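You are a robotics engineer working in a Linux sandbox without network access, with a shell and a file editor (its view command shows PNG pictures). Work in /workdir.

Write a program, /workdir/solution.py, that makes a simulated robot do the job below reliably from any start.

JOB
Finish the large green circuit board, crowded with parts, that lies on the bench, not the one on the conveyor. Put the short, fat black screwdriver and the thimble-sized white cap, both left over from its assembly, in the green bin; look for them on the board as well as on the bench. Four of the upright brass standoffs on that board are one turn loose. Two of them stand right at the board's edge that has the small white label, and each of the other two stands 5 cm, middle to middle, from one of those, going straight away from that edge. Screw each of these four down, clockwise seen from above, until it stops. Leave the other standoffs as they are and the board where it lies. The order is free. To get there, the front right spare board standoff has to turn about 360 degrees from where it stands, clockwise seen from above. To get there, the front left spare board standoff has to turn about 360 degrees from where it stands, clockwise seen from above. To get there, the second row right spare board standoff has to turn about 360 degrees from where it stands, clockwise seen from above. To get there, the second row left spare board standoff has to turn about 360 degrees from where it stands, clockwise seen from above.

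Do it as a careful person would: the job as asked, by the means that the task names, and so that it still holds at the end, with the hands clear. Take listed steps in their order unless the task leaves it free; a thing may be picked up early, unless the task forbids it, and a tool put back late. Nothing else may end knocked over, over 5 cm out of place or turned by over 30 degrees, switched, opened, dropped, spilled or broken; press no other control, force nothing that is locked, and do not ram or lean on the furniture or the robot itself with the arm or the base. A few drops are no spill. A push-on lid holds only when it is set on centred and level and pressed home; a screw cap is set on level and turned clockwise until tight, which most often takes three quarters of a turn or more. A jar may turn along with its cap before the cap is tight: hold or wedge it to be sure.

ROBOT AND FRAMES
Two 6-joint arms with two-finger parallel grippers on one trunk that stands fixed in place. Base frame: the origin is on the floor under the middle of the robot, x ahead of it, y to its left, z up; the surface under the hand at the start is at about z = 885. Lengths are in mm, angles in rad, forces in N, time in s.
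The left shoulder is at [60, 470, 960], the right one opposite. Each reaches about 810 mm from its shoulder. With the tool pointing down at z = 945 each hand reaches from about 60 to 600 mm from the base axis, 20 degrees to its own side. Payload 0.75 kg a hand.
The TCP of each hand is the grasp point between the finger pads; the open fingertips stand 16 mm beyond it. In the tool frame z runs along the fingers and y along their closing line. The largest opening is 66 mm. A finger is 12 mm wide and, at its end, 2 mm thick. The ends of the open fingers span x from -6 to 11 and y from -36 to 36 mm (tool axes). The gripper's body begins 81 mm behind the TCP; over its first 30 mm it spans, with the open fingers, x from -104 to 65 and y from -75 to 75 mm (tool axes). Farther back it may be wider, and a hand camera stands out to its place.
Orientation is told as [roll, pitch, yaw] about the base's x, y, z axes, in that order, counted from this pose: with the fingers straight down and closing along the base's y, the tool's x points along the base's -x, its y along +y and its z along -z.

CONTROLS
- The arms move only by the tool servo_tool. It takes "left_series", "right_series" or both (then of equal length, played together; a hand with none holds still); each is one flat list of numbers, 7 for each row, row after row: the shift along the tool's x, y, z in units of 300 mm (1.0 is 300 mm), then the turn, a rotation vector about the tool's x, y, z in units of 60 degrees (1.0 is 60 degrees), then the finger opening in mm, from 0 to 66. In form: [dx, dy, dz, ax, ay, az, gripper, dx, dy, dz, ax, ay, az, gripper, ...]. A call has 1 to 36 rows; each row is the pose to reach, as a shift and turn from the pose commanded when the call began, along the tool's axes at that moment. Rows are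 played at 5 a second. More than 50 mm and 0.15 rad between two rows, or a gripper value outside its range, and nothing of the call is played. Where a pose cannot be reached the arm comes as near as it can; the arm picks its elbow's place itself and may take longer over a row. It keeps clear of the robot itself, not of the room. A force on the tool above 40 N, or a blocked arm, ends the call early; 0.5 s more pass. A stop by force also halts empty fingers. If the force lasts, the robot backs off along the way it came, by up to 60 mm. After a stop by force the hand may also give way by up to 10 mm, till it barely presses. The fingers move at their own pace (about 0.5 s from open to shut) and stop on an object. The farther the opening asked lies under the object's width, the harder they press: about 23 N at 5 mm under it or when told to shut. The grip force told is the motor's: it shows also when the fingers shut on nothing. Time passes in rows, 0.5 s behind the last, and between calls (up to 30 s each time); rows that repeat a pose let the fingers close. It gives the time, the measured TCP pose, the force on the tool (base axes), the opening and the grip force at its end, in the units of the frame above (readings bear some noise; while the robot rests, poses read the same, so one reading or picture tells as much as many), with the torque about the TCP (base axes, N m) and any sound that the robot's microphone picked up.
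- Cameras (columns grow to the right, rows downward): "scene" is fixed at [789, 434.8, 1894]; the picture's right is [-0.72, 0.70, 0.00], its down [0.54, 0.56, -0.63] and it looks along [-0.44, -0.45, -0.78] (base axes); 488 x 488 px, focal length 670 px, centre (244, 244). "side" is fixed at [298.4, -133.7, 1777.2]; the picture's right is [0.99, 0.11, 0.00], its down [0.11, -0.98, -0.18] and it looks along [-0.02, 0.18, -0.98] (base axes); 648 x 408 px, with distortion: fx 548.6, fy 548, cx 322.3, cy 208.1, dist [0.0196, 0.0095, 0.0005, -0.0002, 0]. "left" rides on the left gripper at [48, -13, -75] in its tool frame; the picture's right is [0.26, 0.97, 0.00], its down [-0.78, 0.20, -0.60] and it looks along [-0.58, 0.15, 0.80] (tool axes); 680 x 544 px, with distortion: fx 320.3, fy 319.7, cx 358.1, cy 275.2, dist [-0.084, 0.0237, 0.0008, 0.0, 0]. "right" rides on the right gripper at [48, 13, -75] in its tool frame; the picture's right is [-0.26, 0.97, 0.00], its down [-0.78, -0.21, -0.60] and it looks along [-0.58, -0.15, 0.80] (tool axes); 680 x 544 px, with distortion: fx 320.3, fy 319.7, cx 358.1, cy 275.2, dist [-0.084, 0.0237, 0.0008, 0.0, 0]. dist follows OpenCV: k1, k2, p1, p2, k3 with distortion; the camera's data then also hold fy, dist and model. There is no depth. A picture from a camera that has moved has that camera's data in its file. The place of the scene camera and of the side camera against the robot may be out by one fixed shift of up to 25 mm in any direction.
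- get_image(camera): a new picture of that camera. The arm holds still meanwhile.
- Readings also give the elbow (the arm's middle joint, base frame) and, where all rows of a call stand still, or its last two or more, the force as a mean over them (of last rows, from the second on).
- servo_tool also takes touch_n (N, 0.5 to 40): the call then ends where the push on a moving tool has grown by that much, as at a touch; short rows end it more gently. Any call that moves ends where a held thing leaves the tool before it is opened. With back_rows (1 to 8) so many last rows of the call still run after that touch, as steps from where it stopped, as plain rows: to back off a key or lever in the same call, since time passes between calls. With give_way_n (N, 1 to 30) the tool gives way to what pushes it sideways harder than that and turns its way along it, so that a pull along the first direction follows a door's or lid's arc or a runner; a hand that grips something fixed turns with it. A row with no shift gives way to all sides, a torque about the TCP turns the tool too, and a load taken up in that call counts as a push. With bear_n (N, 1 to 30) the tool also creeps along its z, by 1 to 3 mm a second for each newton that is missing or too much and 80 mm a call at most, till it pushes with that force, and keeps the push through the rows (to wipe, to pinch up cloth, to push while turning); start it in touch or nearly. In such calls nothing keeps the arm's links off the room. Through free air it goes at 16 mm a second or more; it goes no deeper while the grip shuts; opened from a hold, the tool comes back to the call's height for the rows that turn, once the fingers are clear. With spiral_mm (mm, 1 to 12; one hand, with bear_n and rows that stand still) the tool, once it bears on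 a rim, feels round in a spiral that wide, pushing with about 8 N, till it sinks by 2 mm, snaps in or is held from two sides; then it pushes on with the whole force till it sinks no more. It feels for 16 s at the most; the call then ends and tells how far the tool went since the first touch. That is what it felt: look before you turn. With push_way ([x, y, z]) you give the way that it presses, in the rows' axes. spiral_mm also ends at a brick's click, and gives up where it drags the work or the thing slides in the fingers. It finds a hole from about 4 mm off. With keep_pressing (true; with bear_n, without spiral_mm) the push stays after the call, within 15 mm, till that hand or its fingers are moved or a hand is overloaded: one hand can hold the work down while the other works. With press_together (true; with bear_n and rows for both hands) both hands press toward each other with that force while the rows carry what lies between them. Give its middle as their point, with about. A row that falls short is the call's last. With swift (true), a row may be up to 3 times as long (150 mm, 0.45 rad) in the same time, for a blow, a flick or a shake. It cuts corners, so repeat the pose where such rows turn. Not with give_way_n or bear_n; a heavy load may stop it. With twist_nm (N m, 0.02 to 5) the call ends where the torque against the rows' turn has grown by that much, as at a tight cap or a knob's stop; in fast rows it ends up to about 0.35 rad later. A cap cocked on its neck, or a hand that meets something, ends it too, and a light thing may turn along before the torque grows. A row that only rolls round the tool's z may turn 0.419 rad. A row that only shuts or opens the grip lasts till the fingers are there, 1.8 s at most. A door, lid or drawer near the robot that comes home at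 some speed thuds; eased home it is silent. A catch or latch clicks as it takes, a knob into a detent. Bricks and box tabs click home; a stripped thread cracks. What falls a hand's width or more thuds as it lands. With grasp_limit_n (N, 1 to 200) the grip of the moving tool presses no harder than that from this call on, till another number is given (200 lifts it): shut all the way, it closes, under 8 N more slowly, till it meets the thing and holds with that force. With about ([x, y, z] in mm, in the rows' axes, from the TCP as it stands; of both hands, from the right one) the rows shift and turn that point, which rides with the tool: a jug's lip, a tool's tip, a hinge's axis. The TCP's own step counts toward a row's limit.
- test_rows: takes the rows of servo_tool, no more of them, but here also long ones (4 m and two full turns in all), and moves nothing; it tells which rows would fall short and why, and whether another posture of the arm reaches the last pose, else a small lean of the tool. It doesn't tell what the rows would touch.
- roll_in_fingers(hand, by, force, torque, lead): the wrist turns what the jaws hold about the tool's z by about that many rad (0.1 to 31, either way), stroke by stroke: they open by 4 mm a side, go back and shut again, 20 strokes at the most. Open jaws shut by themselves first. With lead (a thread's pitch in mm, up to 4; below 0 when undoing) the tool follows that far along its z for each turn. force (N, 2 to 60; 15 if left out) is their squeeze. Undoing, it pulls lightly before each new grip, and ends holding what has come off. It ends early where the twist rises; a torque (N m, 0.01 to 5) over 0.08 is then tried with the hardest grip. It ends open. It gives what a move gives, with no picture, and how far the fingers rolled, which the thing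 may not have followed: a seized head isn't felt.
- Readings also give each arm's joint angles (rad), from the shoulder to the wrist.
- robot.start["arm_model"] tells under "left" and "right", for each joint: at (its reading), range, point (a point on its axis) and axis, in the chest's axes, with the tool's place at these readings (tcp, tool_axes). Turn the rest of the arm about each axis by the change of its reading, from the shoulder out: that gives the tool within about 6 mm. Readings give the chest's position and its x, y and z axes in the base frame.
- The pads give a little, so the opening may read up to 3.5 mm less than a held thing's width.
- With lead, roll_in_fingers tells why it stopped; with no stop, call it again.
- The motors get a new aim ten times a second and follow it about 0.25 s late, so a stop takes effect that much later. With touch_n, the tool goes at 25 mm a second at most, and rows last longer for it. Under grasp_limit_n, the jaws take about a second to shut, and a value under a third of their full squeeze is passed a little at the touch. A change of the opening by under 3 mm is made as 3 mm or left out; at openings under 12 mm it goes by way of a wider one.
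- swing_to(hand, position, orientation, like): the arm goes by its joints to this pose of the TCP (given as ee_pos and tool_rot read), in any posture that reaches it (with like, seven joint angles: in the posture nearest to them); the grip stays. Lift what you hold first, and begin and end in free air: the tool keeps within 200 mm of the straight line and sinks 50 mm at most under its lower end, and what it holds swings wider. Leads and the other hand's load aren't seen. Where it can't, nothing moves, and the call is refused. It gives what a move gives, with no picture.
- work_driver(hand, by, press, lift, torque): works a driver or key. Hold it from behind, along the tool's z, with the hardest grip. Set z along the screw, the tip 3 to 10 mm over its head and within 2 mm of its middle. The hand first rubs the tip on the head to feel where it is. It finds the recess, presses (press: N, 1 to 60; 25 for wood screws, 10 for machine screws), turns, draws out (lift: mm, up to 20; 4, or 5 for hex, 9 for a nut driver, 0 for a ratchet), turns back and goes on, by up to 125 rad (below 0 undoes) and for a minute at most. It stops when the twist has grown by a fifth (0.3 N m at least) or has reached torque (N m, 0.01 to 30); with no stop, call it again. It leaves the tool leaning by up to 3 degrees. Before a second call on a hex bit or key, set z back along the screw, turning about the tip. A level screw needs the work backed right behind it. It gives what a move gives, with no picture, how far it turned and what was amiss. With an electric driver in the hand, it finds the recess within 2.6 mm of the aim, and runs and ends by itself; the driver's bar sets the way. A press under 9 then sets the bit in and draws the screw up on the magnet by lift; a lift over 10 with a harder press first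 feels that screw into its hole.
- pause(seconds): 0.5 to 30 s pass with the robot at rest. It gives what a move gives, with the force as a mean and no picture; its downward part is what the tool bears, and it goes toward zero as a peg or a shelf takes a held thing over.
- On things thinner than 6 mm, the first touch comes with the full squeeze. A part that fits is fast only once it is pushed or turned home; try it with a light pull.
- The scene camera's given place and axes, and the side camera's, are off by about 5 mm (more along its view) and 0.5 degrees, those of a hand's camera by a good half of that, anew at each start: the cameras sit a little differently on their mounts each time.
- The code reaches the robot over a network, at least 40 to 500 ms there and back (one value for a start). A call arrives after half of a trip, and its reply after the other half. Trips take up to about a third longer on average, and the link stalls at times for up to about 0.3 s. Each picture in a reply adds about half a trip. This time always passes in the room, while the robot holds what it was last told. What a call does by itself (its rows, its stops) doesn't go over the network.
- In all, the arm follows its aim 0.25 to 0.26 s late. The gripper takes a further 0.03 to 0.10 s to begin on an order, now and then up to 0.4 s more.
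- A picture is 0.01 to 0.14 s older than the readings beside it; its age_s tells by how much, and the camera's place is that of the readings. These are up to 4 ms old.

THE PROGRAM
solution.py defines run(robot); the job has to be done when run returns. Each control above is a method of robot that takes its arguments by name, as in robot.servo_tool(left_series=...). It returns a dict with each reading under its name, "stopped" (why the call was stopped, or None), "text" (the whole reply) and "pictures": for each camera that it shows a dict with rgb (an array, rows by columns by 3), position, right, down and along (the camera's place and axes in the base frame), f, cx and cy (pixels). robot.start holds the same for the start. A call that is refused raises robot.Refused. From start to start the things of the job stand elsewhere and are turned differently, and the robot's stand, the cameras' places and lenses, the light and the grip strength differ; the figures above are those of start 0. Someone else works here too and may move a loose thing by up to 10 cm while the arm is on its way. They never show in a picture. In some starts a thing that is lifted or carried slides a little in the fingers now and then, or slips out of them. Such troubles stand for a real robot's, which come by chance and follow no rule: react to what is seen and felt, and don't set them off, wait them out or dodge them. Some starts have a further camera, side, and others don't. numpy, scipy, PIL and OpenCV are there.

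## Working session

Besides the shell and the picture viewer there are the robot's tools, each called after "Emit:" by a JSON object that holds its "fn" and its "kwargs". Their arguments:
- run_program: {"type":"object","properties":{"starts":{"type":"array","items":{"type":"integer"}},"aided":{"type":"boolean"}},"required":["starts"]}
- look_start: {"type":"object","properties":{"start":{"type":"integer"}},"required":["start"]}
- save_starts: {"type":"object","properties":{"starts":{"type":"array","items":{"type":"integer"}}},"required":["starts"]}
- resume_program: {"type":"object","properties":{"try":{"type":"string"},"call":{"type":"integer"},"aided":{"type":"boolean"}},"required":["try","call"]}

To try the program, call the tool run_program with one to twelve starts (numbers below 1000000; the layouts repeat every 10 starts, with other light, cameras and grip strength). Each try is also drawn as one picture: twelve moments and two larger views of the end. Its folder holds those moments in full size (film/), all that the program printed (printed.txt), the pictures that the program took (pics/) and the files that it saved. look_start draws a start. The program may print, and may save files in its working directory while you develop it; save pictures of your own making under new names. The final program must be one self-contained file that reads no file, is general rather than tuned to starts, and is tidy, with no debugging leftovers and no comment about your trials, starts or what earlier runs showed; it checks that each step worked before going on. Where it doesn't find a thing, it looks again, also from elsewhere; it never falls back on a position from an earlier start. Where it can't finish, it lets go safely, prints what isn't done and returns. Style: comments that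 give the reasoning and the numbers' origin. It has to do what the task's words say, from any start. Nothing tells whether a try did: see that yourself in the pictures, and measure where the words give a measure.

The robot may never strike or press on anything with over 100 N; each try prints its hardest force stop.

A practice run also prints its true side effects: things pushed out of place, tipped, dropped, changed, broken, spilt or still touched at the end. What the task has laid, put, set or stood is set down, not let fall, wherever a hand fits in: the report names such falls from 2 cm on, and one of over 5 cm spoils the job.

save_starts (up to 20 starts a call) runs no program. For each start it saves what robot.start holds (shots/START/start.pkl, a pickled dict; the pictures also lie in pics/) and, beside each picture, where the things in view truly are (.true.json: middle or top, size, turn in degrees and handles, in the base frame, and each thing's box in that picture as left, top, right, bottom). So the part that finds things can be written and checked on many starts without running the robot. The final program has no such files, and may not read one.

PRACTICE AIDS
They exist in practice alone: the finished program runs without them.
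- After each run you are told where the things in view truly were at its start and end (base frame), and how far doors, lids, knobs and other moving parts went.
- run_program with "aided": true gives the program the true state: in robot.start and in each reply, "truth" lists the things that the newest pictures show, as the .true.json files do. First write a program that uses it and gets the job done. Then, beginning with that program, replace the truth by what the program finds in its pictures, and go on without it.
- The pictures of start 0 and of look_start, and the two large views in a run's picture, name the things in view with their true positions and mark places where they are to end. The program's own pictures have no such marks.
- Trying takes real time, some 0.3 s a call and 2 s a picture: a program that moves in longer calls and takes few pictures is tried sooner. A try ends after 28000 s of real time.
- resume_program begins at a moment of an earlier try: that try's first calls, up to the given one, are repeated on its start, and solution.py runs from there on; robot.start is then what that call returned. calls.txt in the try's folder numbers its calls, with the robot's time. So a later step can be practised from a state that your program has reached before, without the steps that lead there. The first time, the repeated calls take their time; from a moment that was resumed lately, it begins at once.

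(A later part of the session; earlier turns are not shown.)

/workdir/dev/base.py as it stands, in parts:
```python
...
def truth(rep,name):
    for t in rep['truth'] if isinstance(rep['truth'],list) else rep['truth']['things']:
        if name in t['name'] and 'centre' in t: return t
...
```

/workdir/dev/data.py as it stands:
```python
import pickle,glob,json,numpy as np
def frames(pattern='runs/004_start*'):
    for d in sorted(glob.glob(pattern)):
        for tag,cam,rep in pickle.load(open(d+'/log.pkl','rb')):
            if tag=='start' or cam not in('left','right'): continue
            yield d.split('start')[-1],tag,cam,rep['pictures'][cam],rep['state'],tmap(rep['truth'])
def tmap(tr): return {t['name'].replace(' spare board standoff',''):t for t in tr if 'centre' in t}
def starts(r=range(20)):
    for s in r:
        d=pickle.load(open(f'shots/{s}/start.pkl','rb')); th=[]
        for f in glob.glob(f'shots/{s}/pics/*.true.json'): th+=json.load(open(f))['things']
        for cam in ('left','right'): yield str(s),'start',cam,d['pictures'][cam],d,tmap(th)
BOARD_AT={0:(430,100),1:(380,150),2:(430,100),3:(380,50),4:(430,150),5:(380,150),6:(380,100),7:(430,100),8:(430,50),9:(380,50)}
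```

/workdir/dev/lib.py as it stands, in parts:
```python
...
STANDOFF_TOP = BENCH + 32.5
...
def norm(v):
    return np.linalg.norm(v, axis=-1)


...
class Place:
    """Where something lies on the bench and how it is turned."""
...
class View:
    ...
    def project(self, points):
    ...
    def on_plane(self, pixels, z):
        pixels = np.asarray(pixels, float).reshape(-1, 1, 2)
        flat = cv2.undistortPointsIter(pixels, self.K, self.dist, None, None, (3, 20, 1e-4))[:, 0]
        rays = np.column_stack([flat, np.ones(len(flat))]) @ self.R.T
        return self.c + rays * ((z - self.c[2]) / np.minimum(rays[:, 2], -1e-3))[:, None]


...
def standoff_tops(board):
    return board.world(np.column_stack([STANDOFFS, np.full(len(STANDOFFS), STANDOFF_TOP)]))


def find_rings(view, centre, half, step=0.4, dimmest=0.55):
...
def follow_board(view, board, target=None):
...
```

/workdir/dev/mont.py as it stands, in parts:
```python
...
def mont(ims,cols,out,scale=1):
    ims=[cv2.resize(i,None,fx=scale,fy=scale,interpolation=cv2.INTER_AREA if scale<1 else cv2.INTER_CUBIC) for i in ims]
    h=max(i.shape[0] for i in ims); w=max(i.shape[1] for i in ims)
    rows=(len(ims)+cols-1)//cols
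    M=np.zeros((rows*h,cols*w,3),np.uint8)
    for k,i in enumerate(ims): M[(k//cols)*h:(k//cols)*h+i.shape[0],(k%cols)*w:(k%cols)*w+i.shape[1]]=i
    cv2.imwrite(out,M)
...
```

Emit:
{"fn": "run_program", "kwargs": {"starts": [1,2,3,4,5,8], "aided": true}}

```text
start 1: the program ran to its end; ended at 643 s after 429 calls; force stops 0; side effects: none; picture: runs/010_start1/film.png
truly, at the start (base frame, mm): stubby screwdriver middle [410.0, 120.0, 903.0], turned -90.0 degrees; green pass bin top [376.0, -181.0, 888.0], turned 87.0 degrees; front right spare board standoff middle [261.0, 42.0, 903.0], turned to 1080.0 degrees (shut 0.0, open 1440.0); front left spare board standoff middle [264.0, 197.0, 903.0], turned to 1080.0 degrees (shut 0.0, open 1440.0); second row right spare board standoff middle [314.0, 44.0, 903.0], turned to 1080.0 degrees (shut 0.0, open 1440.0); second row left spare board standoff middle [314.0, 202.0, 903.0], turned to 1080.0 degrees (shut 0.0, open 1440.0); white dust cap middle [429.0, 8.0, 894.0], turned 172.0 degrees; third row left spare board standoff middle [364.0, 200.0, 902.0], turned to 1440.0 degrees (shut 0.0, open 1440.0); left edge near spare board standoff middle [356.0, 258.0, 902.0], turned to 1440.0 degrees (shut 0.0, open 1440.0); second row middle spare board standoff middle [291.0, 114.0, 902.0], turned to 1440.0 degrees (shut 0.0, open 1440.0); spare circuit board middle [380.0, 150.0, 902.0], turned -90.0 degrees; third row right spare board standoff middle [368.0, 114.0, 902.0], turned to 1440.0 degrees (shut 0.0, open 1440.0); left edge far spare board standoff middle [397.0, 258.0, 902.0], turned to 1440.0 degrees (shut 0.0, open 1440.0); green pass bin middle [376.0, -180.0, 907.0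], turned 87.0 degrees; rear left spare board standoff middle [479.0, 193.0, 902.0], turned to 1440.0 degrees (shut 0.0, open 1440.0); rear right spare board standoff middle [482.0, 42.0, 902.0], turned to 1440.0 degrees (shut 0.0, open 1440.0)
truly, at the end (base frame, mm): stubby screwdriver middle [378.0, -158.0, 904.0], turned -93.0 degrees; green pass bin top [376.0, -181.0, 888.0], turned 87.0 degrees; front right spare board standoff middle [261.0, 43.0, 902.0], turned to 1440.0 degrees (shut 0.0, open 1440.0); front left spare board standoff middle [264.0, 197.0, 902.0], turned to 1440.0 degrees (shut 0.0, open 1440.0); second row right spare board standoff middle [314.0, 44.0, 902.0], turned to 1440.0 degrees (shut 0.0, open 1440.0); second row left spare board standoff middle [314.0, 202.0, 902.0], turned to 1440.0 degrees (shut 0.0, open 1440.0); white dust cap middle [374.0, -227.0, 897.0], turned 29.0 degrees; left edge near spare board standoff middle [355.0, 258.0, 902.0], turned to 1440.0 degrees (shut 0.0, open 1440.0); left edge far spare board standoff middle [396.0, 258.0, 902.0], turned to 1440.0 degrees (shut 0.0, open 1440.0); third row left spare board standoff middle [364.0, 200.0, 902.0], turned to 1440.0 degrees (shut 0.0, open 1440.0); green pass bin middle [376.0, -179.0, 907.0], turned 87.0 degrees; spare circuit board middle [380.0, 150.0, 902.0], turned -90.0 degrees; second row middle spare board standoff middle [291.0, 114.0, 902.0], turned to 1440.0 degrees (shut 0.0, open 1440.0); third row right spare board standoff middle [368.0, 114.0, 902.0], turned to 1440.0 degrees (shut 0.0, open 1440.0); rear left spare board standoff middle [479.0, 194.0, 902.0], turned to 1440.0 degrees (shut 0.0, open 1440.0); amber standoff driver middle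 [573.0, 430.0, 913.0], turned 180.0 degrees
truly, parts that move: front right spare board standoff turns from 0 (shut) to 1440 (open) degrees: 1080 at the start, 1080 to 1440 on the way, 1440 at the end; front left spare board standoff turns from 0 (shut) to 1440 (open) degrees: 1080 at the start, 1080 to 1440 on the way, 1440 at the end; second row right spare board standoff turns from 0 (shut) to 1440 (open) degrees: 1080 at the start, 1080 to 1440 on the way, 1440 at the end; second row left spare board standoff turns from 0 (shut) to 1440 (open) degrees: 1080 at the start, 1080 to 1440 on the way, 1440 at the end; third row left spare board standoff turns from 0 (shut) to 1440 (open) degrees: 1440 at the start, 1440 to 1440 on the way, 1440 at the end; left edge near spare board standoff turns from 0 (shut) to 1440 (open) degrees: 1440 at the start, 1440 to 1440 on the way, 1440 at the end; second row middle spare board standoff turns from 0 (shut) to 1440 (open) degrees: 1440 at the start, 1440 to 1440 on the way, 1440 at the end; third row right spare board standoff turns from 0 (shut) to 1440 (open) degrees: 1440 at the start, 1440 to 1440 on the way, 1440 at the end
cal left [9, 6, 4, 3, 6] max 1.0 [-0.3  0.2  0.4  0.2  0.9 -0.2] [ 6.3 -7.9  2.8 -1.3  1.5  3.8]
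cal right [5, 4, 3, 4] max 0.7 [ 0.3 -0.1 -0.4 -0.4 -1.  -1.2] [-1.2 -8.  -0.4  0.4 -1.9  2.2]
front right 1140(6.3 0.3) 1200(6.3 0.7) 1229(6.3 0.6) 1289(6.3 0.7) 1334(6.3 0.9) 1363(6.1 0.9) 1393(6.1 1.0) 1422(6.1 1.2) 1440(6.3 1.6) 1440(6.3 1.6) 1440(6.3 1.4) [380.0, 149.0, 902.0]
second row right 1139(6.3 0.6) 1198(6.3 0.7) 1227(6.3 1.8) 1286(6.3 0.1) 1330(6.3 -0.7) 1360(6.3 0.2) 1390(6.3 -2.2) 1419(6.3 -0.3) 1440(6.3 -0.5) 1440(6.3 0.1) 1440(6.1 0.3) [380.0, 151.0, 902.0]
front left 1139(6.3 -0.3) 1199(6.5 -0.0) 1228(6.5 0.2) 1288(6.5 0.6) 1332(6.5 0.5) 1362(6.3 0.6) 1391(6.3 0.7) 1421(6.3 1.0) 1440(6.5 1.2) 1440(6.5 1.3) 1440(6.5 1.4) [380.0, 150.0, 902.0]
second row left 1139(6.5 -0.9) 1196(6.7 -0.5) 1226(6.7 -0.2) 1284(6.7 -0.2) 1329(6.7 0.3) 1359(6.7 0.3) 1389(6.7 0.5) 1418(6.7 0.7) 1440(6.7 0.7) 1440(6.5 1.0) 1440(6.3 1.2) [379.0, 150.0, 902.0]
cap direct 0.34981896878872015
   moved white dust cap [429.0, 8.0, 894.0] -> [460.0, -49.0, 894.0] yaw 167.0 tilt 0
picked cap [463.3 -56.  905.4] [-0.3 -0.3 -0.7] 17.0
   moved white dust cap [460.0, -49.0, 894.0] -> [375.0, -228.0, 952.0] yaw 29.0 tilt 0
set [ 377.7 -234.5  909.4] [ 0.4  0.6 -0.6] 17.0
   moved white dust cap [375.0, -228.0, 952.0] -> [374.0, -227.0, 897.0] yaw 29.0 tilt 0
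screwdriver direct None
picked screwdriver [412.6 135.8 915. ] [ 0.1 -0.6  3.4] 34.4
relay (np.float64(0.007519008750473311), array([267.9, -27.3, 914. ]), array([-92.5,   0. ,   0. ]))
set [267.9 -27.3 914. ] [-0.7 -0.5  4.2] 34.4
   moved stubby screwdriver [410.0, 121.0, 903.0] -> [262.0, -42.0, 901.0] yaw -94.0 tilt 0
screwdriver direct 0.006507205000690542
picked screwdriver [266.5 -21.1 913. ] [-0.5  0.4  0.2] 34.6
   moved stubby screwdriver [262.0, -42.0, 901.0] -> [376.0, -160.0, 957.0] yaw -93.0 tilt 7
set [ 381.4 -138.2  917. ] [-1.1  1.6  0.7] 33.8
   moved stubby screwdriver [376.0, -160.0, 957.0] -> [378.0, -158.0, 904.0] yaw -93.0 tilt 0
cpu 17

start 2: the program crashed; ended at 234 s after 187 calls; force stops 0; side effects: none; picture: runs/010_start2/film.png
truly, at the start (base frame, mm): stubby screwdriver middle [460.0, 70.0, 903.0], turned -90.0 degrees; green pass bin top [384.0, -114.0, 888.0], turned -92.0 degrees; front right spare board standoff middle [311.0, -8.0, 903.0], turned to 1080.0 degrees (shut 0.0, open 1440.0); front left spare board standoff middle [314.0, 147.0, 903.0], turned to 1080.0 degrees (shut 0.0, open 1440.0); second row right spare board standoff middle [364.0, -6.0, 903.0], turned to 1080.0 degrees (shut 0.0, open 1440.0); second row left spare board standoff middle [364.0, 152.0, 903.0], turned to 1080.0 degrees (shut 0.0, open 1440.0); white dust cap middle [523.0, -93.0, 894.0], turned 19.0 degrees; second row middle spare board standoff middle [341.0, 64.0, 902.0], turned to 1440.0 degrees (shut 0.0, open 1440.0); green pass bin middle [384.0, -116.0, 907.0], turned -92.0 degrees; third row left spare board standoff middle [414.0, 150.0, 902.0], turned to 1440.0 degrees (shut 0.0, open 1440.0); third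 row right spare board standoff middle [418.0, 64.0, 902.0], turned to 1440.0 degrees (shut 0.0, open 1440.0); spare circuit board middle [430.0, 100.0, 902.0], turned -90.0 degrees; left edge near spare board standoff middle [406.0, 208.0, 902.0], turned to 1440.0 degrees (shut 0.0, open 1440.0); left edge far spare board standoff middle [447.0, 208.0, 902.0], turned to 1440.0 degrees (shut 0.0, open 1440.0); rear left spare board standoff middle [529.0, 143.0, 902.0], turned to 1440.0 degrees (shut 0.0, open 1440.0); rear right spare board standoff middle [532.0, -8.0, 902.0], turned to 1440.0 degrees (shut 0.0, open 1440.0)
truly, at the end (base frame, mm): stubby screwdriver middle [469.0, 76.0, 903.0], turned -88.0 degrees; green pass bin top [384.0, -114.0, 888.0], turned -92.0 degrees; front right spare board standoff middle [322.0, -4.0, 902.0], turned to 1440.0 degrees (shut 0.0, open 1440.0); front left spare board standoff middle [321.0, 150.0, 903.0], turned to 1080.0 degrees (shut 0.0, open 1440.0); second row right spare board standoff middle [375.0, -2.0, 902.0], turned to 1197.5 degrees (shut 0.0, open 1440.0); second row left spare board standoff middle [371.0, 156.0, 903.0], turned to 1080.0 degrees (shut 0.0, open 1440.0); white dust cap middle [523.0, -93.0, 894.0], turned 19.0 degrees; second row middle spare board standoff middle [350.0, 68.0, 902.0], turned to 1440.0 degrees (shut 0.0, open 1440.0); third row right spare board standoff middle [427.0, 70.0, 902.0], turned to 1440.0 degrees (shut 0.0, open 1440.0); green pass bin middle [384.0, -116.0, 907.0], turned -92.0 degrees; spare circuit board middle [438.0, 106.0, 902.0], turned -89.0 degrees; third row left spare board standoff middle [421.0, 155.0, 902.0], turned to 1440.0 degrees (shut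 0.0, open 1440.0); rear right spare board standoff middle [543.0, 1.0, 902.0], turned to 1440.0 degrees (shut 0.0, open 1440.0); left edge near spare board standoff middle [412.0, 213.0, 902.0], turned to 1440.0 degrees (shut 0.0, open 1440.0); rear left spare board standoff middle [536.0, 152.0, 902.0], turned to 1440.0 degrees (shut 0.0, open 1440.0); left edge far spare board standoff middle [453.0, 214.0, 902.0], turned to 1440.0 degrees (shut 0.0, open 1440.0)
truly, parts that move: front right spare board standoff turns from 0 (shut) to 1440 (open) degrees: 1080 at the start, 1080 to 1440 on the way, 1440 at the end; front left spare board standoff turns from 0 (shut) to 1440 (open) degrees: 1080 at the start, 1080 to 1080 on the way, 1080 at the end; second row right spare board standoff turns from 0 (shut) to 1440 (open) degrees: 1080 at the start, 1080 to 1199.5 on the way, 1197.5 at the end; second row left spare board standoff turns from 0 (shut) to 1440 (open) degrees: 1080 at the start, 1080 to 1080 on the way, 1080 at the end; second row middle spare board standoff turns from 0 (shut) to 1440 (open) degrees: 1440 at the start, 1440 to 1440 on the way, 1440 at the end; third row left spare board standoff turns from 0 (shut) to 1440 (open) degrees: 1440 at the start, 1440 to 1440 on the way, 1440 at the end; third row right spare board standoff turns from 0 (shut) to 1440 (open) degrees: 1440 at the start, 1440 to 1440 on the way, 1440 at the end; left edge near spare board standoff turns from 0 (shut) to 1440 (open) degrees: 1440 at the start, 1440 to 1440 on the way, 1440 at the end
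cal left [9, 8, 3, 4, 8] max 1.0 [-1.5  0.3 -0.3 -0.4  0.9 -1. ] [-11.4 -11.5   0.7   2.   -2.8  -5.8]
cal right [5, 8, 6, 4, 4] max 0.8 [ 1.9  0.  -0.1 -1.7  0.5 -2.3] [10.9 -9.2 -1.  -2.6 -1.6 -0.1]
front right 1139(6.5 -0.9) 1199(6.5 -0.3) 1228(6.5 1.2) 1288(6.1 0.9) 1332(6.5 2.8) 1362(6.6 0.8) 1392(6.5 0.6) 1421(6.6 0.6) 1440(6.5 1.0) 1440(6.1 0.6) 1440(6.5 0.7) [431.0, 101.0, 902.0]
   moved stubby screwdriver [463.0, 72.0, 903.0] -> [468.0, 76.0, 903.0] yaw -88.0 tilt 0
cpu 9
Traceback (most recent call last):
  File "solution.py", line 977, in run
    try: _run(Spy(robot))
         ~~~~^^^^^^^^^^^^
  File "solution.py", line 924, in run
    job.screw_down(name)
    ~~~~~~~~~~~~~~^^^^^^
  File "solution.py", line 732, in screw_down
    view, top = self.sight_standoff(arm, index)
                ~~~~~~~~~~~~~~~~~~~^^^^^^^^^^^^
  File "solution.py", line 696, in sight_standoff
    raise Trouble("the standoff is not where it should be")
<run_path>.Trouble: the standoff is not where it should be

start 3: the program crashed; ended at 476 s after 273 calls; force stops 0; side effects: none; picture: runs/010_start3/film.png
truly, at the start (base frame, mm): stubby screwdriver middle [410.0, 20.0, 903.0], turned -90.0 degrees; green pass bin top [282.0, -257.0, 888.0], turned 111.0 degrees; front right spare board standoff middle [261.0, -58.0, 903.0], turned to 1080.0 degrees (shut 0.0, open 1440.0); front left spare board standoff middle [264.0, 97.0, 903.0], turned to 1080.0 degrees (shut 0.0, open 1440.0); second row right spare board standoff middle [314.0, -56.0, 903.0], turned to 1080.0 degrees (shut 0.0, open 1440.0); second row left spare board standoff middle [314.0, 102.0, 903.0], turned to 1080.0 degrees (shut 0.0, open 1440.0); white dust cap middle [472.0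, -130.0, 894.0], turned 65.0 degrees; green pass bin middle [281.0, -256.0, 907.0], turned 111.0 degrees; second row middle spare board standoff middle [291.0, 14.0, 902.0], turned to 1440.0 degrees (shut 0.0, open 1440.0); third row left spare board standoff middle [364.0, 100.0, 902.0], turned to 1440.0 degrees (shut 0.0, open 1440.0); left edge near spare board standoff middle [356.0, 158.0, 902.0], turned to 1440.0 degrees (shut 0.0, open 1440.0); third row right spare board standoff middle [368.0, 14.0, 902.0], turned to 1440.0 degrees (shut 0.0, open 1440.0); spare circuit board middle [380.0, 50.0, 902.0], turned -90.0 degrees; left edge far spare board standoff middle [397.0, 158.0, 902.0], turned to 1440.0 degrees (shut 0.0, open 1440.0); rear left spare board standoff middle [479.0, 93.0, 902.0], turned to 1440.0 degrees (shut 0.0, open 1440.0); rear right spare board standoff middle [482.0, -58.0, 902.0], turned to 1440.0 degrees (shut 0.0, open 1440.0)
truly, at the end (base frame, mm): stubby screwdriver middle [415.0, 24.0, 903.0], turned -89.0 degrees; green pass bin top [282.0, -257.0, 888.0], turned 111.0 degrees; front left spare board standoff middle [268.0, 100.0, 902.0], turned to 1440.0 degrees (shut 0.0, open 1440.0); second row right spare board standoff middle [318.0, -53.0, 902.0], turned to 1440.0 degrees (shut 0.0, open 1440.0); second row left spare board standoff middle [318.0, 105.0, 902.0], turned to 1195.2 degrees (shut 0.0, open 1440.0); white dust cap middle [472.0, -130.0, 894.0], turned 65.0 degrees; third row left spare board standoff middle [369.0, 103.0, 902.0], turned to 1440.0 degrees (shut 0.0, open 1440.0); left edge near spare board standoff middle [360.0, 161.0, 902.0], turned to 1440.0 degrees (shut 0.0, open 1440.0); spare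 circuit board middle [384.0, 53.0, 902.0], turned -90.0 degrees; second row middle spare board standoff middle [295.0, 17.0, 902.0], turned to 1440.0 degrees (shut 0.0, open 1440.0); left edge far spare board standoff middle [401.0, 161.0, 902.0], turned to 1440.0 degrees (shut 0.0, open 1440.0); third row right spare board standoff middle [372.0, 17.0, 902.0], turned to 1440.0 degrees (shut 0.0, open 1440.0); green pass bin middle [281.0, -256.0, 907.0], turned 111.0 degrees; rear right spare board standoff middle [486.0, -54.0, 902.0], turned to 1440.0 degrees (shut 0.0, open 1440.0); amber standoff driver middle [573.0, 330.0, 913.0], turned -180.0 degrees; orange driver cord middle [558.0, -139.0, 892.0]
truly, parts that move: front right spare board standoff turns from 0 (shut) to 1440 (open) degrees: 1080 at the start, 1080 to 1440 on the way, 1440 at the end; front left spare board standoff turns from 0 (shut) to 1440 (open) degrees: 1080 at the start, 1080 to 1440 on the way, 1440 at the end; second row right spare board standoff turns from 0 (shut) to 1440 (open) degrees: 1080 at the start, 1080 to 1440 on the way, 1440 at the end; second row left spare board standoff turns from 0 (shut) to 1440 (open) degrees: 1080 at the start, 1080 to 1195.2 on the way, 1195.2 at the end; second row middle spare board standoff turns from 0 (shut) to 1440 (open) degrees: 1440 at the start, 1440 to 1440 on the way, 1440 at the end; third row left spare board standoff turns from 0 (shut) to 1440 (open) degrees: 1440 at the start, 1440 to 1440 on the way, 1440 at the end; left edge near spare board standoff turns from 0 (shut) to 1440 (open) degrees: 1440 at the start, 1440 to 1440 on the way, 1440 at the end; third row right spare board standoff turns from 0 (shut) to 1440 (open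) degrees: 1440 at the start, 1440 to 1440 on the way, 1440 at the end
cal left [9, 8, 5, 5, 9] max 1.1 [-1.   0.  -0.1 -0.6 -0.1 -1. ] [-13.7  -1.2  -0.1   1.5  -3.4  -5.7]
cal right [8, 9, 7, 3, 5] max 0.8 [ 0.   0.6 -0.3  2.   0.5 -1.5] [ 3.9 -3.   2.8 -1.4 -1.9 -2.5]
front right 1140(6.5 0.4) 1199(6.5 0.7) 1229(6.5 1.2) 1288(6.5 1.4) 1333(6.5 2.0) 1363(6.5 -0.6) 1392(6.5 -0.3) 1422(6.5 0.6) 1440(6.5 1.0) 1440(6.5 1.0) 1440(6.5 1.2) [381.0, 51.0, 902.0]
second row right 1139(6.5 0.1) 1198(6.5 0.2) 1227(6.8 0.1) 1286(6.5 0.0) 1330(6.5 -0.0) 1360(6.5 0.4) 1390(6.5 -1.1) 1419(6.5 -0.3) 1440(6.5 -0.2) 1440(6.5 0.8) 1440(6.5 0.7) [382.0, 53.0, 902.0]
front left 1139(6.8 -1.1) 1199(6.8 -0.8) 1228(6.8 -0.4) 1287(6.5 -0.4) 1332(6.5 -0.4) 1361(6.5 -0.4) 1391(6.8 -0.0) 1420(6.8 0.1) 1440(6.8 0.3) 1440(6.8 0.4) 1440(6.8 0.4) [383.0, 53.0, 902.0]
cpu 12
Traceback (most recent call last):
  File "solution.py", line 977, in run
    try: _run(Spy(robot))
         ~~~~^^^^^^^^^^^^
  File "solution.py", line 924, in run
    job.screw_down(name)
    ~~~~~~~~~~~~~~^^^^^^
  File "solution.py", line 732, in screw_down
    view, top = self.sight_standoff(arm, index)
                ~~~~~~~~~~~~~~~~~~~^^^^^^^^^^^^
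  File "solution.py", line 696, in sight_standoff
    raise Trouble("the standoff is not where it should be")
<run_path>.Trouble: the standoff is not where it should be

start 4: the program ran to its end; ended at 600 s after 436 calls; force stops 0; side effects: none; picture: runs/010_start4/film.png
truly, at the start (base frame, mm): stubby screwdriver middle [460.0, 120.0, 903.0], turned -90.0 degrees; green pass bin top [426.0, -162.0, 888.0], turned -156.0 degrees; front right spare board standoff middle [311.0, 42.0, 903.0], turned to 1080.0 degrees (shut 0.0, open 1440.0); front left spare board standoff middle [314.0, 197.0, 903.0], turned to 1080.0 degrees (shut 0.0, open 1440.0); second row right spare board standoff middle [364.0, 44.0, 903.0], turned to 1080.0 degrees (shut 0.0, open 1440.0); second row left spare board standoff middle [364.0, 202.0, 903.0], turned to 1080.0 degrees (shut 0.0, open 1440.0); white dust cap middle [478.0, 4.0, 894.0], turned -76.0 degrees; second row middle spare board standoff middle [341.0, 114.0, 902.0], turned to 1440.0 degrees (shut 0.0, open 1440.0); third row left spare board standoff middle [414.0, 200.0, 902.0], turned to 1440.0 degrees (shut 0.0, open 1440.0); left edge near spare board standoff middle [406.0, 258.0, 902.0], turned to 1440.0 degrees (shut 0.0, open 1440.0); third row right spare board standoff middle [418.0, 114.0, 902.0], turned to 1440.0 degrees (shut 0.0, open 1440.0); spare circuit board middle [430.0, 150.0, 902.0], turned -90.0 degrees; green pass bin middle [425.0, -163.0, 907.0], turned -156.0 degrees; left edge far spare board standoff middle [447.0, 258.0, 902.0], turned to 1440.0 degrees (shut 0.0, open 1440.0); rear left spare board standoff middle [529.0, 193.0, 902.0], turned to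 1440.0 degrees (shut 0.0, open 1440.0); rear right spare board standoff middle [532.0, 42.0, 902.0], turned to 1440.0 degrees (shut 0.0, open 1440.0)
truly, at the end (base frame, mm): stubby screwdriver middle [421.0, -165.0, 904.0], turned -157.0 degrees; green pass bin top [426.0, -162.0, 888.0], turned -156.0 degrees; front right spare board standoff middle [322.0, 48.0, 902.0], turned to 1440.0 degrees (shut 0.0, open 1440.0); front left spare board standoff middle [328.0, 202.0, 902.0], turned to 1440.0 degrees (shut 0.0, open 1440.0); second row right spare board standoff middle [375.0, 48.0, 902.0], turned to 1440.0 degrees (shut 0.0, open 1440.0); second row left spare board standoff middle [378.0, 206.0, 902.0], turned to 1440.0 degrees (shut 0.0, open 1440.0); white dust cap middle [473.0, -142.0, 897.0], turned -107.0 degrees; left edge near spare board standoff middle [421.0, 261.0, 902.0], turned to 1440.0 degrees (shut 0.0, open 1440.0); third row left spare board standoff middle [429.0, 203.0, 902.0], turned to 1440.0 degrees (shut 0.0, open 1440.0); second row middle spare board standoff middle [353.0, 118.0, 902.0], turned to 1440.0 degrees (shut 0.0, open 1440.0); spare circuit board middle [443.0, 153.0, 902.0], turned -91.0 degrees; green pass bin middle [425.0, -163.0, 907.0], turned -156.0 degrees; third row right spare board standoff middle [430.0, 117.0, 902.0], turned to 1440.0 degrees (shut 0.0, open 1440.0); rear left spare board standoff middle [543.0, 194.0, 902.0], turned to 1440.0 degrees (shut 0.0, open 1440.0); amber standoff driver middle [623.0, 430.0, 913.0], turned -180.0 degrees; driver spindle middle [605.0, 545.0, 916.0], slid to -0.0 (shut 0.0, open 8.0)
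truly, parts that move: front right spare board standoff turns from 0 (shut) to 1440 (open) degrees: 1080 at the start, 1080 to 1440 on the way, 1440 at the end; front left spare board standoff turns from 0 (shut) to 1440 (open) degrees: 1080 at the start, 1080 to 1440 on the way, 1440 at the end; second row right spare board standoff turns from 0 (shut) to 1440 (open) degrees: 1080 at the start, 1080 to 1440 on the way, 1440 at the end; second row left spare board standoff turns from 0 (shut) to 1440 (open) degrees: 1080 at the start, 1079.8 to 1440 on the way, 1440 at the end; second row middle spare board standoff turns from 0 (shut) to 1440 (open) degrees: 1440 at the start, 1440 to 1440 on the way, 1440 at the end; third row left spare board standoff turns from 0 (shut) to 1440 (open) degrees: 1440 at the start, 1440 to 1440 on the way, 1440 at the end; left edge near spare board standoff turns from 0 (shut) to 1440 (open) degrees: 1440 at the start, 1440 to 1440 on the way, 1440 at the end; third row right spare board standoff turns from 0 (shut) to 1440 (open) degrees: 1440 at the start, 1440 to 1440 on the way, 1440 at the end
cal left [10, 7, 4, 4, 8] max 0.8 [-4.8  0.3 -0.4 -0.5 -0.1 -4.7] [-24.7 -21.8   0.1   6.5   0.4  -4.4]
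cal right [9, 9, 4, 5] max 1.4 [ 4.6  0.1 -0.  -1.3  1.3  6.8] [ 57.1 -13.9  -1.8  -1.   -0.1   0.6]
front right 1140(6.2 -0.5) 1199(6.2 -0.2) 1229(6.2 0.1) 1288(6.2 0.7) 1333(6.2 1.4) 1362(6.2 1.4) 1391(6.2 1.3) 1421(6.2 1.9) 1440(6.2 -0.3) 1440(6.2 -0.7) 1440(6.2 0.0) [430.0, 149.0, 902.0]
second row right 1139(6.2 -0.3) 1199(6.2 0.8) 1229(6.2 1.5) 1289(6.6 1.9) 1334(6.2 1.5) 1363(6.2 1.8) 1393(6.2 1.5) 1423(6.2 0.5) 1440(6.2 0.7) 1440(6.2 -2.1) 1440(6.2 -0.8) [434.0, 152.0, 902.0]
front left 1140(6.6 0.6) 1200(6.6 0.9) 1229(6.6 1.5) 1289(6.6 1.8) 1333(6.6 -0.0) 1363(6.6 0.4) 1392(6.2 0.9) 1422(6.2 1.2) 1440(6.6 -0.3) 1440(6.6 0.6) 1440(6.6 0.8) [440.0, 153.0, 902.0]
second row left 1138(6.6 -0.6) 1198(6.6 -0.1) 1226(6.6 0.2) 1286(6.6 0.4) 1330(6.6 0.6) 1360(6.6 1.1) 1389(6.2 1.4) 1419(6.2 1.6) 1440(6.2 1.7) 1440(6.2 1.7) 1440(6.2 1.7) [442.0, 153.0, 902.0]
cap direct 0.4894035794738009
picked cap [492.9  17.4 905. ] [-0.9 -0.8 -2. ] 17.2
   moved white dust cap [478.0, 4.0, 894.0] -> [469.0, -142.0, 952.0] yaw -107.0 tilt 0
set [ 494.9 -129.1  909. ] [-0.1 -0.4  0.6] 17.2
   moved white dust cap [469.0, -142.0, 952.0] -> [470.0, -143.0, 897.0] yaw -107.0 tilt 0
screwdriver direct None
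picked screwdriver [476.2 158.8 915. ] [ 1.3 -0.4  2.7] 34.3
relay (np.float64(0.12293024259999273), array([328.5,  -3.3, 914. ]), array([-81.8,   0. ,   0. ]))
set [328.5  -3.3 914. ] [0.8 0.  2.2] 34.3
   moved stubby screwdriver [471.0, 122.0, 903.0] -> [312.0, -27.0, 901.0] yaw -89.0 tilt 0
screwdriver direct 0.012853362908548072
picked screwdriver [327.8   3.4 913. ] [ 0.7 -0.6 -1.5] 34.7
   moved stubby screwdriver [312.0, -27.0, 901.0] -> [421.0, -163.0, 958.0] yaw -156.0 tilt 1
set [ 472.9 -140.8  917. ] [ 0.8 -1.1 -0.1] 34.7
   moved white dust cap [470.0, -143.0, 897.0] -> [473.0, -142.0, 897.0] yaw -107.0 tilt 0
   moved stubby screwdriver [421.0, -163.0, 958.0] -> [421.0, -165.0, 904.0] yaw -157.0 tilt 0
cpu 16

start 5: the program ran to its end; ended at 563 s after 427 calls; force stops 0; side effects: none; picture: runs/010_start5/film.png
truly, at the start (base frame, mm): stubby screwdriver middle [410.0, 120.0, 903.0], turned -90.0 degrees; green pass bin top [338.0, -101.0, 888.0], turned -60.0 degrees; front right spare board standoff middle [261.0, 42.0, 903.0], turned to 1080.0 degrees (shut 0.0, open 1440.0); front left spare board standoff middle [264.0, 197.0, 903.0], turned to 1080.0 degrees (shut 0.0, open 1440.0); second row right spare board standoff middle [314.0, 44.0, 903.0], turned to 1080.0 degrees (shut 0.0, open 1440.0); second row left spare board standoff middle [314.0, 202.0, 903.0], turned to 1080.0 degrees (shut 0.0, open 1440.0); white dust cap middle [452.0, 3.0, 894.0], turned -89.0 degrees; green pass bin middle [339.0, -102.0, 907.0], turned -60.0 degrees; left edge near spare board standoff middle [356.0, 258.0, 902.0], turned to 1440.0 degrees (shut 0.0, open 1440.0); third row left spare board standoff middle [364.0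, 200.0, 902.0], turned to 1440.0 degrees (shut 0.0, open 1440.0); second row middle spare board standoff middle [291.0, 114.0, 902.0], turned to 1440.0 degrees (shut 0.0, open 1440.0); left edge far spare board standoff middle [397.0, 258.0, 902.0], turned to 1440.0 degrees (shut 0.0, open 1440.0); spare circuit board middle [380.0, 150.0, 902.0], turned -90.0 degrees; third row right spare board standoff middle [368.0, 114.0, 902.0], turned to 1440.0 degrees (shut 0.0, open 1440.0); rear right spare board standoff middle [482.0, 42.0, 902.0], turned to 1440.0 degrees (shut 0.0, open 1440.0); rear left spare board standoff middle [479.0, 193.0, 902.0], turned to 1440.0 degrees (shut 0.0, open 1440.0)
truly, at the end (base frame, mm): stubby screwdriver middle [354.0, -115.0, 904.0], turned 116.0 degrees; green pass bin top [338.0, -101.0, 888.0], turned -60.0 degrees; front right spare board standoff middle [268.0, 45.0, 902.0], turned to 1440.0 degrees (shut 0.0, open 1440.0); front left spare board standoff middle [272.0, 200.0, 902.0], turned to 1440.0 degrees (shut 0.0, open 1440.0); second row right spare board standoff middle [321.0, 46.0, 902.0], turned to 1440.0 degrees (shut 0.0, open 1440.0); second row left spare board standoff middle [322.0, 204.0, 902.0], turned to 1440.0 degrees (shut 0.0, open 1440.0); white dust cap middle [320.0, -63.0, 897.0], turned -16.0 degrees; left edge near spare board standoff middle [364.0, 260.0, 902.0], turned to 1440.0 degrees (shut 0.0, open 1440.0); third row left spare board standoff middle [372.0, 202.0, 902.0], turned to 1440.0 degrees (shut 0.0, open 1440.0); left edge far spare board standoff middle [405.0, 260.0, 902.0], turned to 1440.0 degrees (shut 0.0, open 1440.0); second row middle spare board standoff middle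 [298.0, 117.0, 902.0], turned to 1440.0 degrees (shut 0.0, open 1440.0); spare circuit board middle [387.0, 152.0, 902.0], turned -91.0 degrees; third row right spare board standoff middle [375.0, 116.0, 902.0], turned to 1440.0 degrees (shut 0.0, open 1440.0); rear left spare board standoff middle [487.0, 194.0, 902.0], turned to 1440.0 degrees (shut 0.0, open 1440.0); green pass bin middle [339.0, -102.0, 907.0], turned -60.0 degrees; rear right spare board standoff middle [489.0, 43.0, 902.0], turned to 1440.0 degrees (shut 0.0, open 1440.0)
truly, parts that move: front right spare board standoff turns from 0 (shut) to 1440 (open) degrees: 1080 at the start, 1080 to 1440 on the way, 1440 at the end; front left spare board standoff turns from 0 (shut) to 1440 (open) degrees: 1080 at the start, 1080 to 1440 on the way, 1440 at the end; second row right spare board standoff turns from 0 (shut) to 1440 (open) degrees: 1080 at the start, 1080 to 1440 on the way, 1440 at the end; second row left spare board standoff turns from 0 (shut) to 1440 (open) degrees: 1080 at the start, 1079.9 to 1440 on the way, 1440 at the end; left edge near spare board standoff turns from 0 (shut) to 1440 (open) degrees: 1440 at the start, 1440 to 1440 on the way, 1440 at the end; third row left spare board standoff turns from 0 (shut) to 1440 (open) degrees: 1440 at the start, 1440 to 1440 on the way, 1440 at the end; second row middle spare board standoff turns from 0 (shut) to 1440 (open) degrees: 1440 at the start, 1440 to 1440 on the way, 1440 at the end; left edge far spare board standoff turns from 0 (shut) to 1440 (open) degrees: 1440 at the start, 1440 to 1440 on the way, 1440 at the end
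cal left [9, 8, 4, 3, 8] max 1.3 [ 1.8 -0.2 -0.4  3.8 -2.9  1. ] [14.3 47.2 -0.8  1.5  0.9  1.9]
cal right [8, 10, 8, 8, 7] max 0.8 [-1.9  0.4 -0.  -3.6 -0.3 -4.1] [-19.4  45.7   1.3   1.3  -1.3   2.4]
front right 1140(6.4 0.9) 1199(6.4 1.4) 1229(6.4 1.8) 1289(6.4 1.9) 1333(6.4 -2.2) 1363(6.4 -0.1) 1393(6.4 0.1) 1422(6.4 -0.3) 1440(6.4 -0.2) 1440(6.4 0.2) 1440(6.4 0.4) [380.0, 149.0, 902.0]
second row right 1139(6.1 -0.1) 1198(6.4 1.0) 1227(6.4 0.8) 1286(6.4 0.9) 1330(6.4 1.4) 1360(6.1 1.8) 1390(6.1 1.3) 1419(6.1 1.8) 1440(6.1 0.7) 1440(6.1 1.8) 1440(6.1 -1.1) [383.0, 152.0, 902.0]
front left 1139(6.7 0.6) 1198(6.7 0.7) 1228(6.7 1.3) 1287(6.4 1.3) 1332(6.4 1.5) 1361(6.1 1.7) 1391(6.1 1.8) 1420(6.4 0.5) 1440(6.4 0.6) 1440(6.4 0.8) 1440(6.4 1.1) [387.0, 152.0, 902.0]
second row left 1138(6.7 -0.6) 1196(6.7 0.0) 1225(6.7 0.5) 1284(6.7 0.8) 1329(6.7 1.0) 1358(7.0 1.0) 1387(6.7 1.2) 1417(6.7 1.2) 1440(6.7 1.3) 1440(6.7 1.2) 1440(6.7 1.6) [387.0, 152.0, 902.0]
cap direct 0.41895656015971006
picked cap [456.8  25.8 905.2] [ 0.4 -0.3  1.1] 17.1
   moved white dust cap [452.0, 3.0, 894.0] -> [321.0, -63.0, 949.0] yaw -16.0 tilt 0
set [320.1 -32.7 909.2] [0.3 0.1 0.8] 17.1
   moved white dust cap [321.0, -63.0, 949.0] -> [320.0, -63.0, 897.0] yaw -16.0 tilt 0
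screwdriver direct None
picked screwdriver [429.8 169.3 915. ] [0.6 0.1 4.8] 34.2
relay (np.float64(1.0348865257826825), array([266.4,  33.1, 914. ]), array([-118.1,    0. ,    0. ]))
set [266.4  33.1 914. ] [ 0.5 -0.8  3.2] 34.2
   moved stubby screwdriver [418.0, 122.0, 903.0] -> [252.0, -21.0, 901.0] yaw -117.0 tilt 0
screwdriver direct 0.1636319290647332
picked screwdriver [271.4  35.8 913. ] [ 1.1 -0.2 -0. ] 35.1
   moved stubby screwdriver [252.0, -21.0, 901.0] -> [354.0, -115.0, 958.0] yaw 117.0 tilt 1
set [ 364.3 -116.3  917. ] [1.1 0.7 0.1] 35.1
   moved stubby screwdriver [354.0, -115.0, 958.0] -> [354.0, -115.0, 904.0] yaw 116.0 tilt 0
cpu 19

start 8: the program crashed; ended at 398 s after 310 calls; force stops 0; side effects: none; picture: runs/010_start8/film.png
truly, at the start (base frame, mm): stubby screwdriver middle [460.0, 20.0, 903.0], turned -90.0 degrees; green pass bin top [331.0, -285.0, 888.0], turned -87.0 degrees; front right spare board standoff middle [311.0, -58.0, 903.0], turned to 1080.0 degrees (shut 0.0, open 1440.0); front left spare board standoff middle [314.0, 97.0, 903.0], turned to 1080.0 degrees (shut 0.0, open 1440.0); second row right spare board standoff middle [364.0, -56.0, 903.0], turned to 1080.0 degrees (shut 0.0, open 1440.0); second row left spare board standoff middle [364.0, 102.0, 903.0], turned to 1080.0 degrees (shut 0.0, open 1440.0); white dust cap middle [520.0, -214.0, 894.0], turned 2.0 degrees; second row middle spare board standoff middle [341.0, 14.0, 902.0], turned to 1440.0 degrees (shut 0.0, open 1440.0); green pass bin middle [331.0, -286.0, 907.0], turned -87.0 degrees; third row left spare board standoff middle [414.0, 100.0, 902.0], turned to 1440.0 degrees (shut 0.0, open 1440.0); third row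 right spare board standoff middle [418.0, 14.0, 902.0], turned to 1440.0 degrees (shut 0.0, open 1440.0); spare circuit board middle [430.0, 50.0, 902.0], turned -90.0 degrees; left edge near spare board standoff middle [406.0, 158.0, 902.0], turned to 1440.0 degrees (shut 0.0, open 1440.0); left edge far spare board standoff middle [447.0, 158.0, 902.0], turned to 1440.0 degrees (shut 0.0, open 1440.0); rear left spare board standoff middle [529.0, 93.0, 902.0], turned to 1440.0 degrees (shut 0.0, open 1440.0); rear right spare board standoff middle [532.0, -58.0, 902.0], turned to 1440.0 degrees (shut 0.0, open 1440.0)
truly, at the end (base frame, mm): stubby screwdriver middle [467.0, 28.0, 903.0], turned -90.0 degrees; green pass bin top [331.0, -285.0, 888.0], turned -87.0 degrees; front right spare board standoff middle [314.0, -46.0, 902.0], turned to 1440.0 degrees (shut 0.0, open 1440.0); front left spare board standoff middle [322.0, 109.0, 902.0], turned to 1226.4 degrees (shut 0.0, open 1440.0); second row right spare board standoff middle [367.0, -46.0, 902.0], turned to 1390.3 degrees (shut 0.0, open 1440.0); second row left spare board standoff middle [372.0, 112.0, 903.0], turned to 1080.0 degrees (shut 0.0, open 1440.0); white dust cap middle [520.0, -214.0, 894.0], turned 2.0 degrees; second row middle spare board standoff middle [347.0, 25.0, 902.0], turned to 1440.0 degrees (shut 0.0, open 1440.0); third row left spare board standoff middle [423.0, 109.0, 902.0], turned to 1440.0 degrees (shut 0.0, open 1440.0); left edge near spare board standoff middle [416.0, 167.0, 902.0], turned to 1440.0 degrees (shut 0.0, open 1440.0); spare circuit board middle [437.0, 58.0, 902.0], turned -92.0 degrees; third row right spare board standoff middle [424.0, 23.0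, 902.0], turned to 1440.0 degrees (shut 0.0, open 1440.0); left edge far spare board standoff middle [457.0, 166.0, 902.0], turned to 1440.0 degrees (shut 0.0, open 1440.0); green pass bin middle [331.0, -286.0, 907.0], turned -87.0 degrees; rear left spare board standoff middle [537.0, 99.0, 902.0], turned to 1440.0 degrees (shut 0.0, open 1440.0); rear right spare board standoff middle [535.0, -52.0, 902.0], turned to 1440.0 degrees (shut 0.0, open 1440.0)
truly, parts that move: front right spare board standoff turns from 0 (shut) to 1440 (open) degrees: 1080 at the start, 1080 to 1440 on the way, 1440 at the end; front left spare board standoff turns from 0 (shut) to 1440 (open) degrees: 1080 at the start, 1080 to 1226.4 on the way, 1226.4 at the end; second row right spare board standoff turns from 0 (shut) to 1440 (open) degrees: 1080 at the start, 1080 to 1390.3 on the way, 1390.3 at the end; second row left spare board standoff turns from 0 (shut) to 1440 (open) degrees: 1080 at the start, 1080 to 1080 on the way, 1080 at the end; second row middle spare board standoff turns from 0 (shut) to 1440 (open) degrees: 1440 at the start, 1440 to 1440 on the way, 1440 at the end; third row left spare board standoff turns from 0 (shut) to 1440 (open) degrees: 1440 at the start, 1440 to 1440 on the way, 1440 at the end; third row right spare board standoff turns from 0 (shut) to 1440 (open) degrees: 1440 at the start, 1440 to 1440 on the way, 1440 at the end; left edge near spare board standoff turns from 0 (shut) to 1440 (open) degrees: 1440 at the start, 1440 to 1440 on the way, 1440 at the end
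cal left [10, 7, 5, 5, 7] max 1.1 [-3.7  0.2 -0.  -4.2  3.  -3.6] [-40.7 -54.6  -0.7  -2.7   4.5   0.2]
cal right [7, 8, 6, 5, 5] max 0.6 [4.2 0.1 0.  1.8 2.  0.9] [ 34.7 -51.1   1.1  -1.8   1.3   5.5]
front right 1140(6.7 0.6) 1200(6.5 0.8) 1229(6.2 0.6) 1289(6.2 0.8) 1334(6.7 -0.1) 1363(6.5 0.7) 1393(6.7 1.3) 1423(6.5 1.4) 1440(6.5 1.4) 1440(6.5 1.6) 1440(6.2 1.7) [432.0, 50.0, 902.0]
   STOP call 157 stopped in row 3 (right hand): the held thing left the tool; the commanded pose is now the measured one
   moved stubby screwdriver [463.0, 20.0, 903.0] -> [463.0, 23.0, 903.0] yaw -89.0 tilt 0
   STOP call 179 stopped in row 1 (right hand): the held thing left the tool; the commanded pose is now the measured one
second row right 1139(6.7 0.4) 1198(6.7 0.3) 1228(6.7 -0.5) 1287(6.7 0.1) 1331(6.7 1.0) 1361(6.5 1.1) 1355(0.0 -1.9) 1355(0.5 5.6) 1361(0.0 4.4) 1390(6.7 2.9) 1390(0.0 7.4) [435.0, 55.0, 902.0]
   STOP call 238 stopped in row 5 (left hand): the held thing left the tool; the commanded pose is now the measured one
   STOP call 282 stopped in row 4 (left hand): the held thing left the tool; the commanded pose is now the measured one
   STOP call 294 stopped in row 1 (left hand): the held thing left the tool; the commanded pose is now the measured one
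   STOP call 306 stopped in row 3 (left hand): the held thing left the tool; the commanded pose is now the measured one
cpu 11
Traceback (most recent call last):
  File "solution.py", line 977, in run
    try: _run(Spy(robot))
         ~~~~^^^^^^^^^^^^
  File "solution.py", line 924, in run
    job.screw_down(name)
    ~~~~~~~~~~~~~~^^^^^^
  File "solution.py", line 732, in screw_down
    view, top = self.sight_standoff(arm, index)
                ~~~~~~~~~~~~~~~~~~~^^^^^^^^^^^^
  File "solution.py", line 696, in sight_standoff
    raise Trouble("the standoff is not where it should be")
<run_path>.Trouble: the standoff is not where it should be
```

```bash
cd /workdir && cat >> dev/data.py <<'E'
import lib
class V(lib.View):
    def __init__(s,d,hidden):
        lib.View.__init__(s,d['pic']); s.__dict__.update({k:v for k,v in d.items() if k!='pic'})
        class A: pass
        s.arm=A(); s.arm.hidden=hidden[d['side']]; s.arm.side=d['side']
        s.board=d['board'] and lib.Place(*d['board']); s.bin=d['bin'] and lib.Place(*d['bin'])
def views(run,keep=lambda d:True):
    L=pickle.load(open(f'runs/{run}/log.pkl' if '/' not in run else run+'/log.pkl','rb'))
    return [V(d,L['hidden']) for d in L['views'] if keep(d)]
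E
cat > dev/t17.py <<'E'
import sys; sys.path.insert(0,'dev')
from data import *; from lib import *; from mont import mont
np.set_printoptions(precision=1,suppress=True,linewidth=200)
ims=[]
for run,a,b in (('010_start8',135,320),('010_start2',160,200),('010_start3',255,280)):
  for v in views(run,lambda d:a<=d['n']<=b and 'sight_standoff' in d['why']):
    p,R=v.pose; tops=standoff_tops(v.board); k=norm(tops[:,:2]-p[:2]).argmin()
    f=follow_board(v,v.board,k); r=find_rings(v,tops[k],8,dimmest=.1)[:1]
    loc=(v.on_plane(r,STANDOFF_TOP)[0]-p)@R if len(r) else None
    print(run,v.n,k,'fit',None if f is None else (f[1]-p)@R,'ring',loc,'z %.1f'%(p[2]-STANDOFF_TOP),[t['now'] for n,t in v.truth.items() if n==['front right','front left','second row right','second row left'][k]],v.truth['spare circuit board']['centre'])
    c=v.project(p+R@[0,0,11]).astype(int); im=v.rgb[c[1]-65:c[1]+35,c[0]-45:c[0]+45,::-1].astype(np.uint8).copy(); im=cv2.resize(im,None,fx=2,fy=2,interpolation=cv2.INTER_CUBIC)
    cv2.drawMarker(im,tuple(int(x) for x in (v.project(p+R@[0,0,11])-c+[45,65])*2),(255,0,255),cv2.MARKER_CROSS,6); cv2.putText(im,str(v.n),(2,14),0,.5,(0,255,255)); ims.append(im)
mont(ims,9,'v/m.png')
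E
python dev/t17.py
```

```text
010_start8 135 2 fit [-0.2 -0.7 11.1] ring [-0.1 -0.7 10.8] z 10.8 [1227.7] [432.0, 50.0, 902.0]
010_start8 140 2 fit [-0.8  0.  12. ] ring [-0.6  0.1 11.5] z 11.5 [1286.7] [432.0, 50.0, 902.0]
010_start8 145 2 fit [-1.1  0.2 12.1] ring [-0.9  0.3 11.6] z 11.6 [1331.2] [432.0, 50.0, 902.0]
010_start8 150 2 fit [-1.1  0.3 13.3] ring [-0.8  0.3 12.7] z 12.7 [1360.8] [432.0, 50.0, 902.0]
010_start8 161 2 fit [-7.8  1.4 11.2] ring [-7.7  1.4 10.9] z 10.9 [1355.1] [433.0, 53.0, 902.0]
010_start8 171 2 fit [ 0.1  3.2 20.6] ring [ 0.3  3.3 20. ] z 20.1 [1355.1] [433.0, 53.0, 902.0]
010_start8 183 2 fit [ 1.8  0.8 20.4] ring [ 2.   0.9 19.8] z 19.9 [1360.6] [435.0, 54.0, 902.0]
010_start8 194 2 fit [ 2.9  2.  16.5] ring [ 3.   2.  16.2] z 16.3 [1390.3] [435.0, 55.0, 902.0]
010_start8 204 2 fit [ 3.6  4.4 20.7] ring [ 3.7  4.4 20.3] z 20.4 [1390.3] [435.0, 55.0, 902.0]
010_start8 216 1 fit [-1.7  0.2 28. ] ring [-1.9  0.4 28.5] z 28.5 [1080.0] [435.0, 55.0, 902.0]
010_start8 224 1 fit [-4.3  0.1 12.1] ring [-4.8  0.2 12.9] z 13.0 [1080.0] [435.0, 55.0, 902.0]
010_start8 231 1 fit [-0.  -2.6 10.3] ring [-0.5 -2.4 11.2] z 11.2 [1139.3] [437.0, 54.0, 902.0]
010_start8 242 1 fit [-7.4 -2.5 13. ] ring [-8.1 -2.4 14. ] z 14.0 [1149.6] [437.0, 56.0, 902.0]
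010_start8 252 1 fit [ 0.   0.4 17.5] ring [-0.4  0.5 18.4] z 18.4 [1149.6] [437.0, 56.0, 902.0]
010_start8 263 1 fit [-0.9 -0.1 17.5] ring [-1.3 -0.  18.3] z 18.3 [1194.9] [438.0, 55.0, 902.0]
010_start8 274 1 fit [-3.4  2.4 20.4] ring [-3.7  2.6 21.1] z 21.1 [1194.9] [438.0, 55.0, 902.0]
010_start8 286 1 fit [-2.9 -1.6 18.1] ring [-3.4 -1.5 19. ] z 19.1 [1219.6] [438.0, 55.0, 902.0]
010_start8 298 1 fit [-1.7  0.3 17.4] ring [-2.3  0.4 18.3] z 18.3 [1226.2] [438.0, 55.0, 902.0]
010_start8 310 1 fit None ring [-9.6  0.4 18.6] z 18.7 [1226.4] [437.0, 58.0, 902.0]
010_start2 167 2 fit [-1.3  3.2 16.6] ring [-1.3  3.3 16.6] z 16.8 [1197.6] [438.0, 106.0, 902.0]
010_start2 177 2 fit [-0.9  4.  15.8] ring [-0.9  4.  15.8] z 16.0 [1197.4] [438.0, 106.0, 902.0]
010_start2 187 2 fit None ring None z 16.2 [1197.5] [438.0, 106.0, 902.0]
010_start3 258 3 fit [-0.7 -0.3 26.7] ring [-1.  -0.3 26.8] z 26.8 [1080.0] [383.0, 53.0, 902.0]
010_start3 263 3 fit [-0.1 -0.4 10.5] ring [-0.4 -0.3 10.4] z 10.4 [1080.0] [383.0, 53.0, 902.0]
010_start3 268 3 fit [ 0.3 -0.2 10.7] ring [ 0.2 -0.1 10.7] z 10.7 [1137.2] [383.0, 53.0, 902.0]
010_start3 273 3 fit None ring [-3.1 -4.8 11.3] z 11.3 [1195.2] [384.0, 53.0, 902.0]
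```

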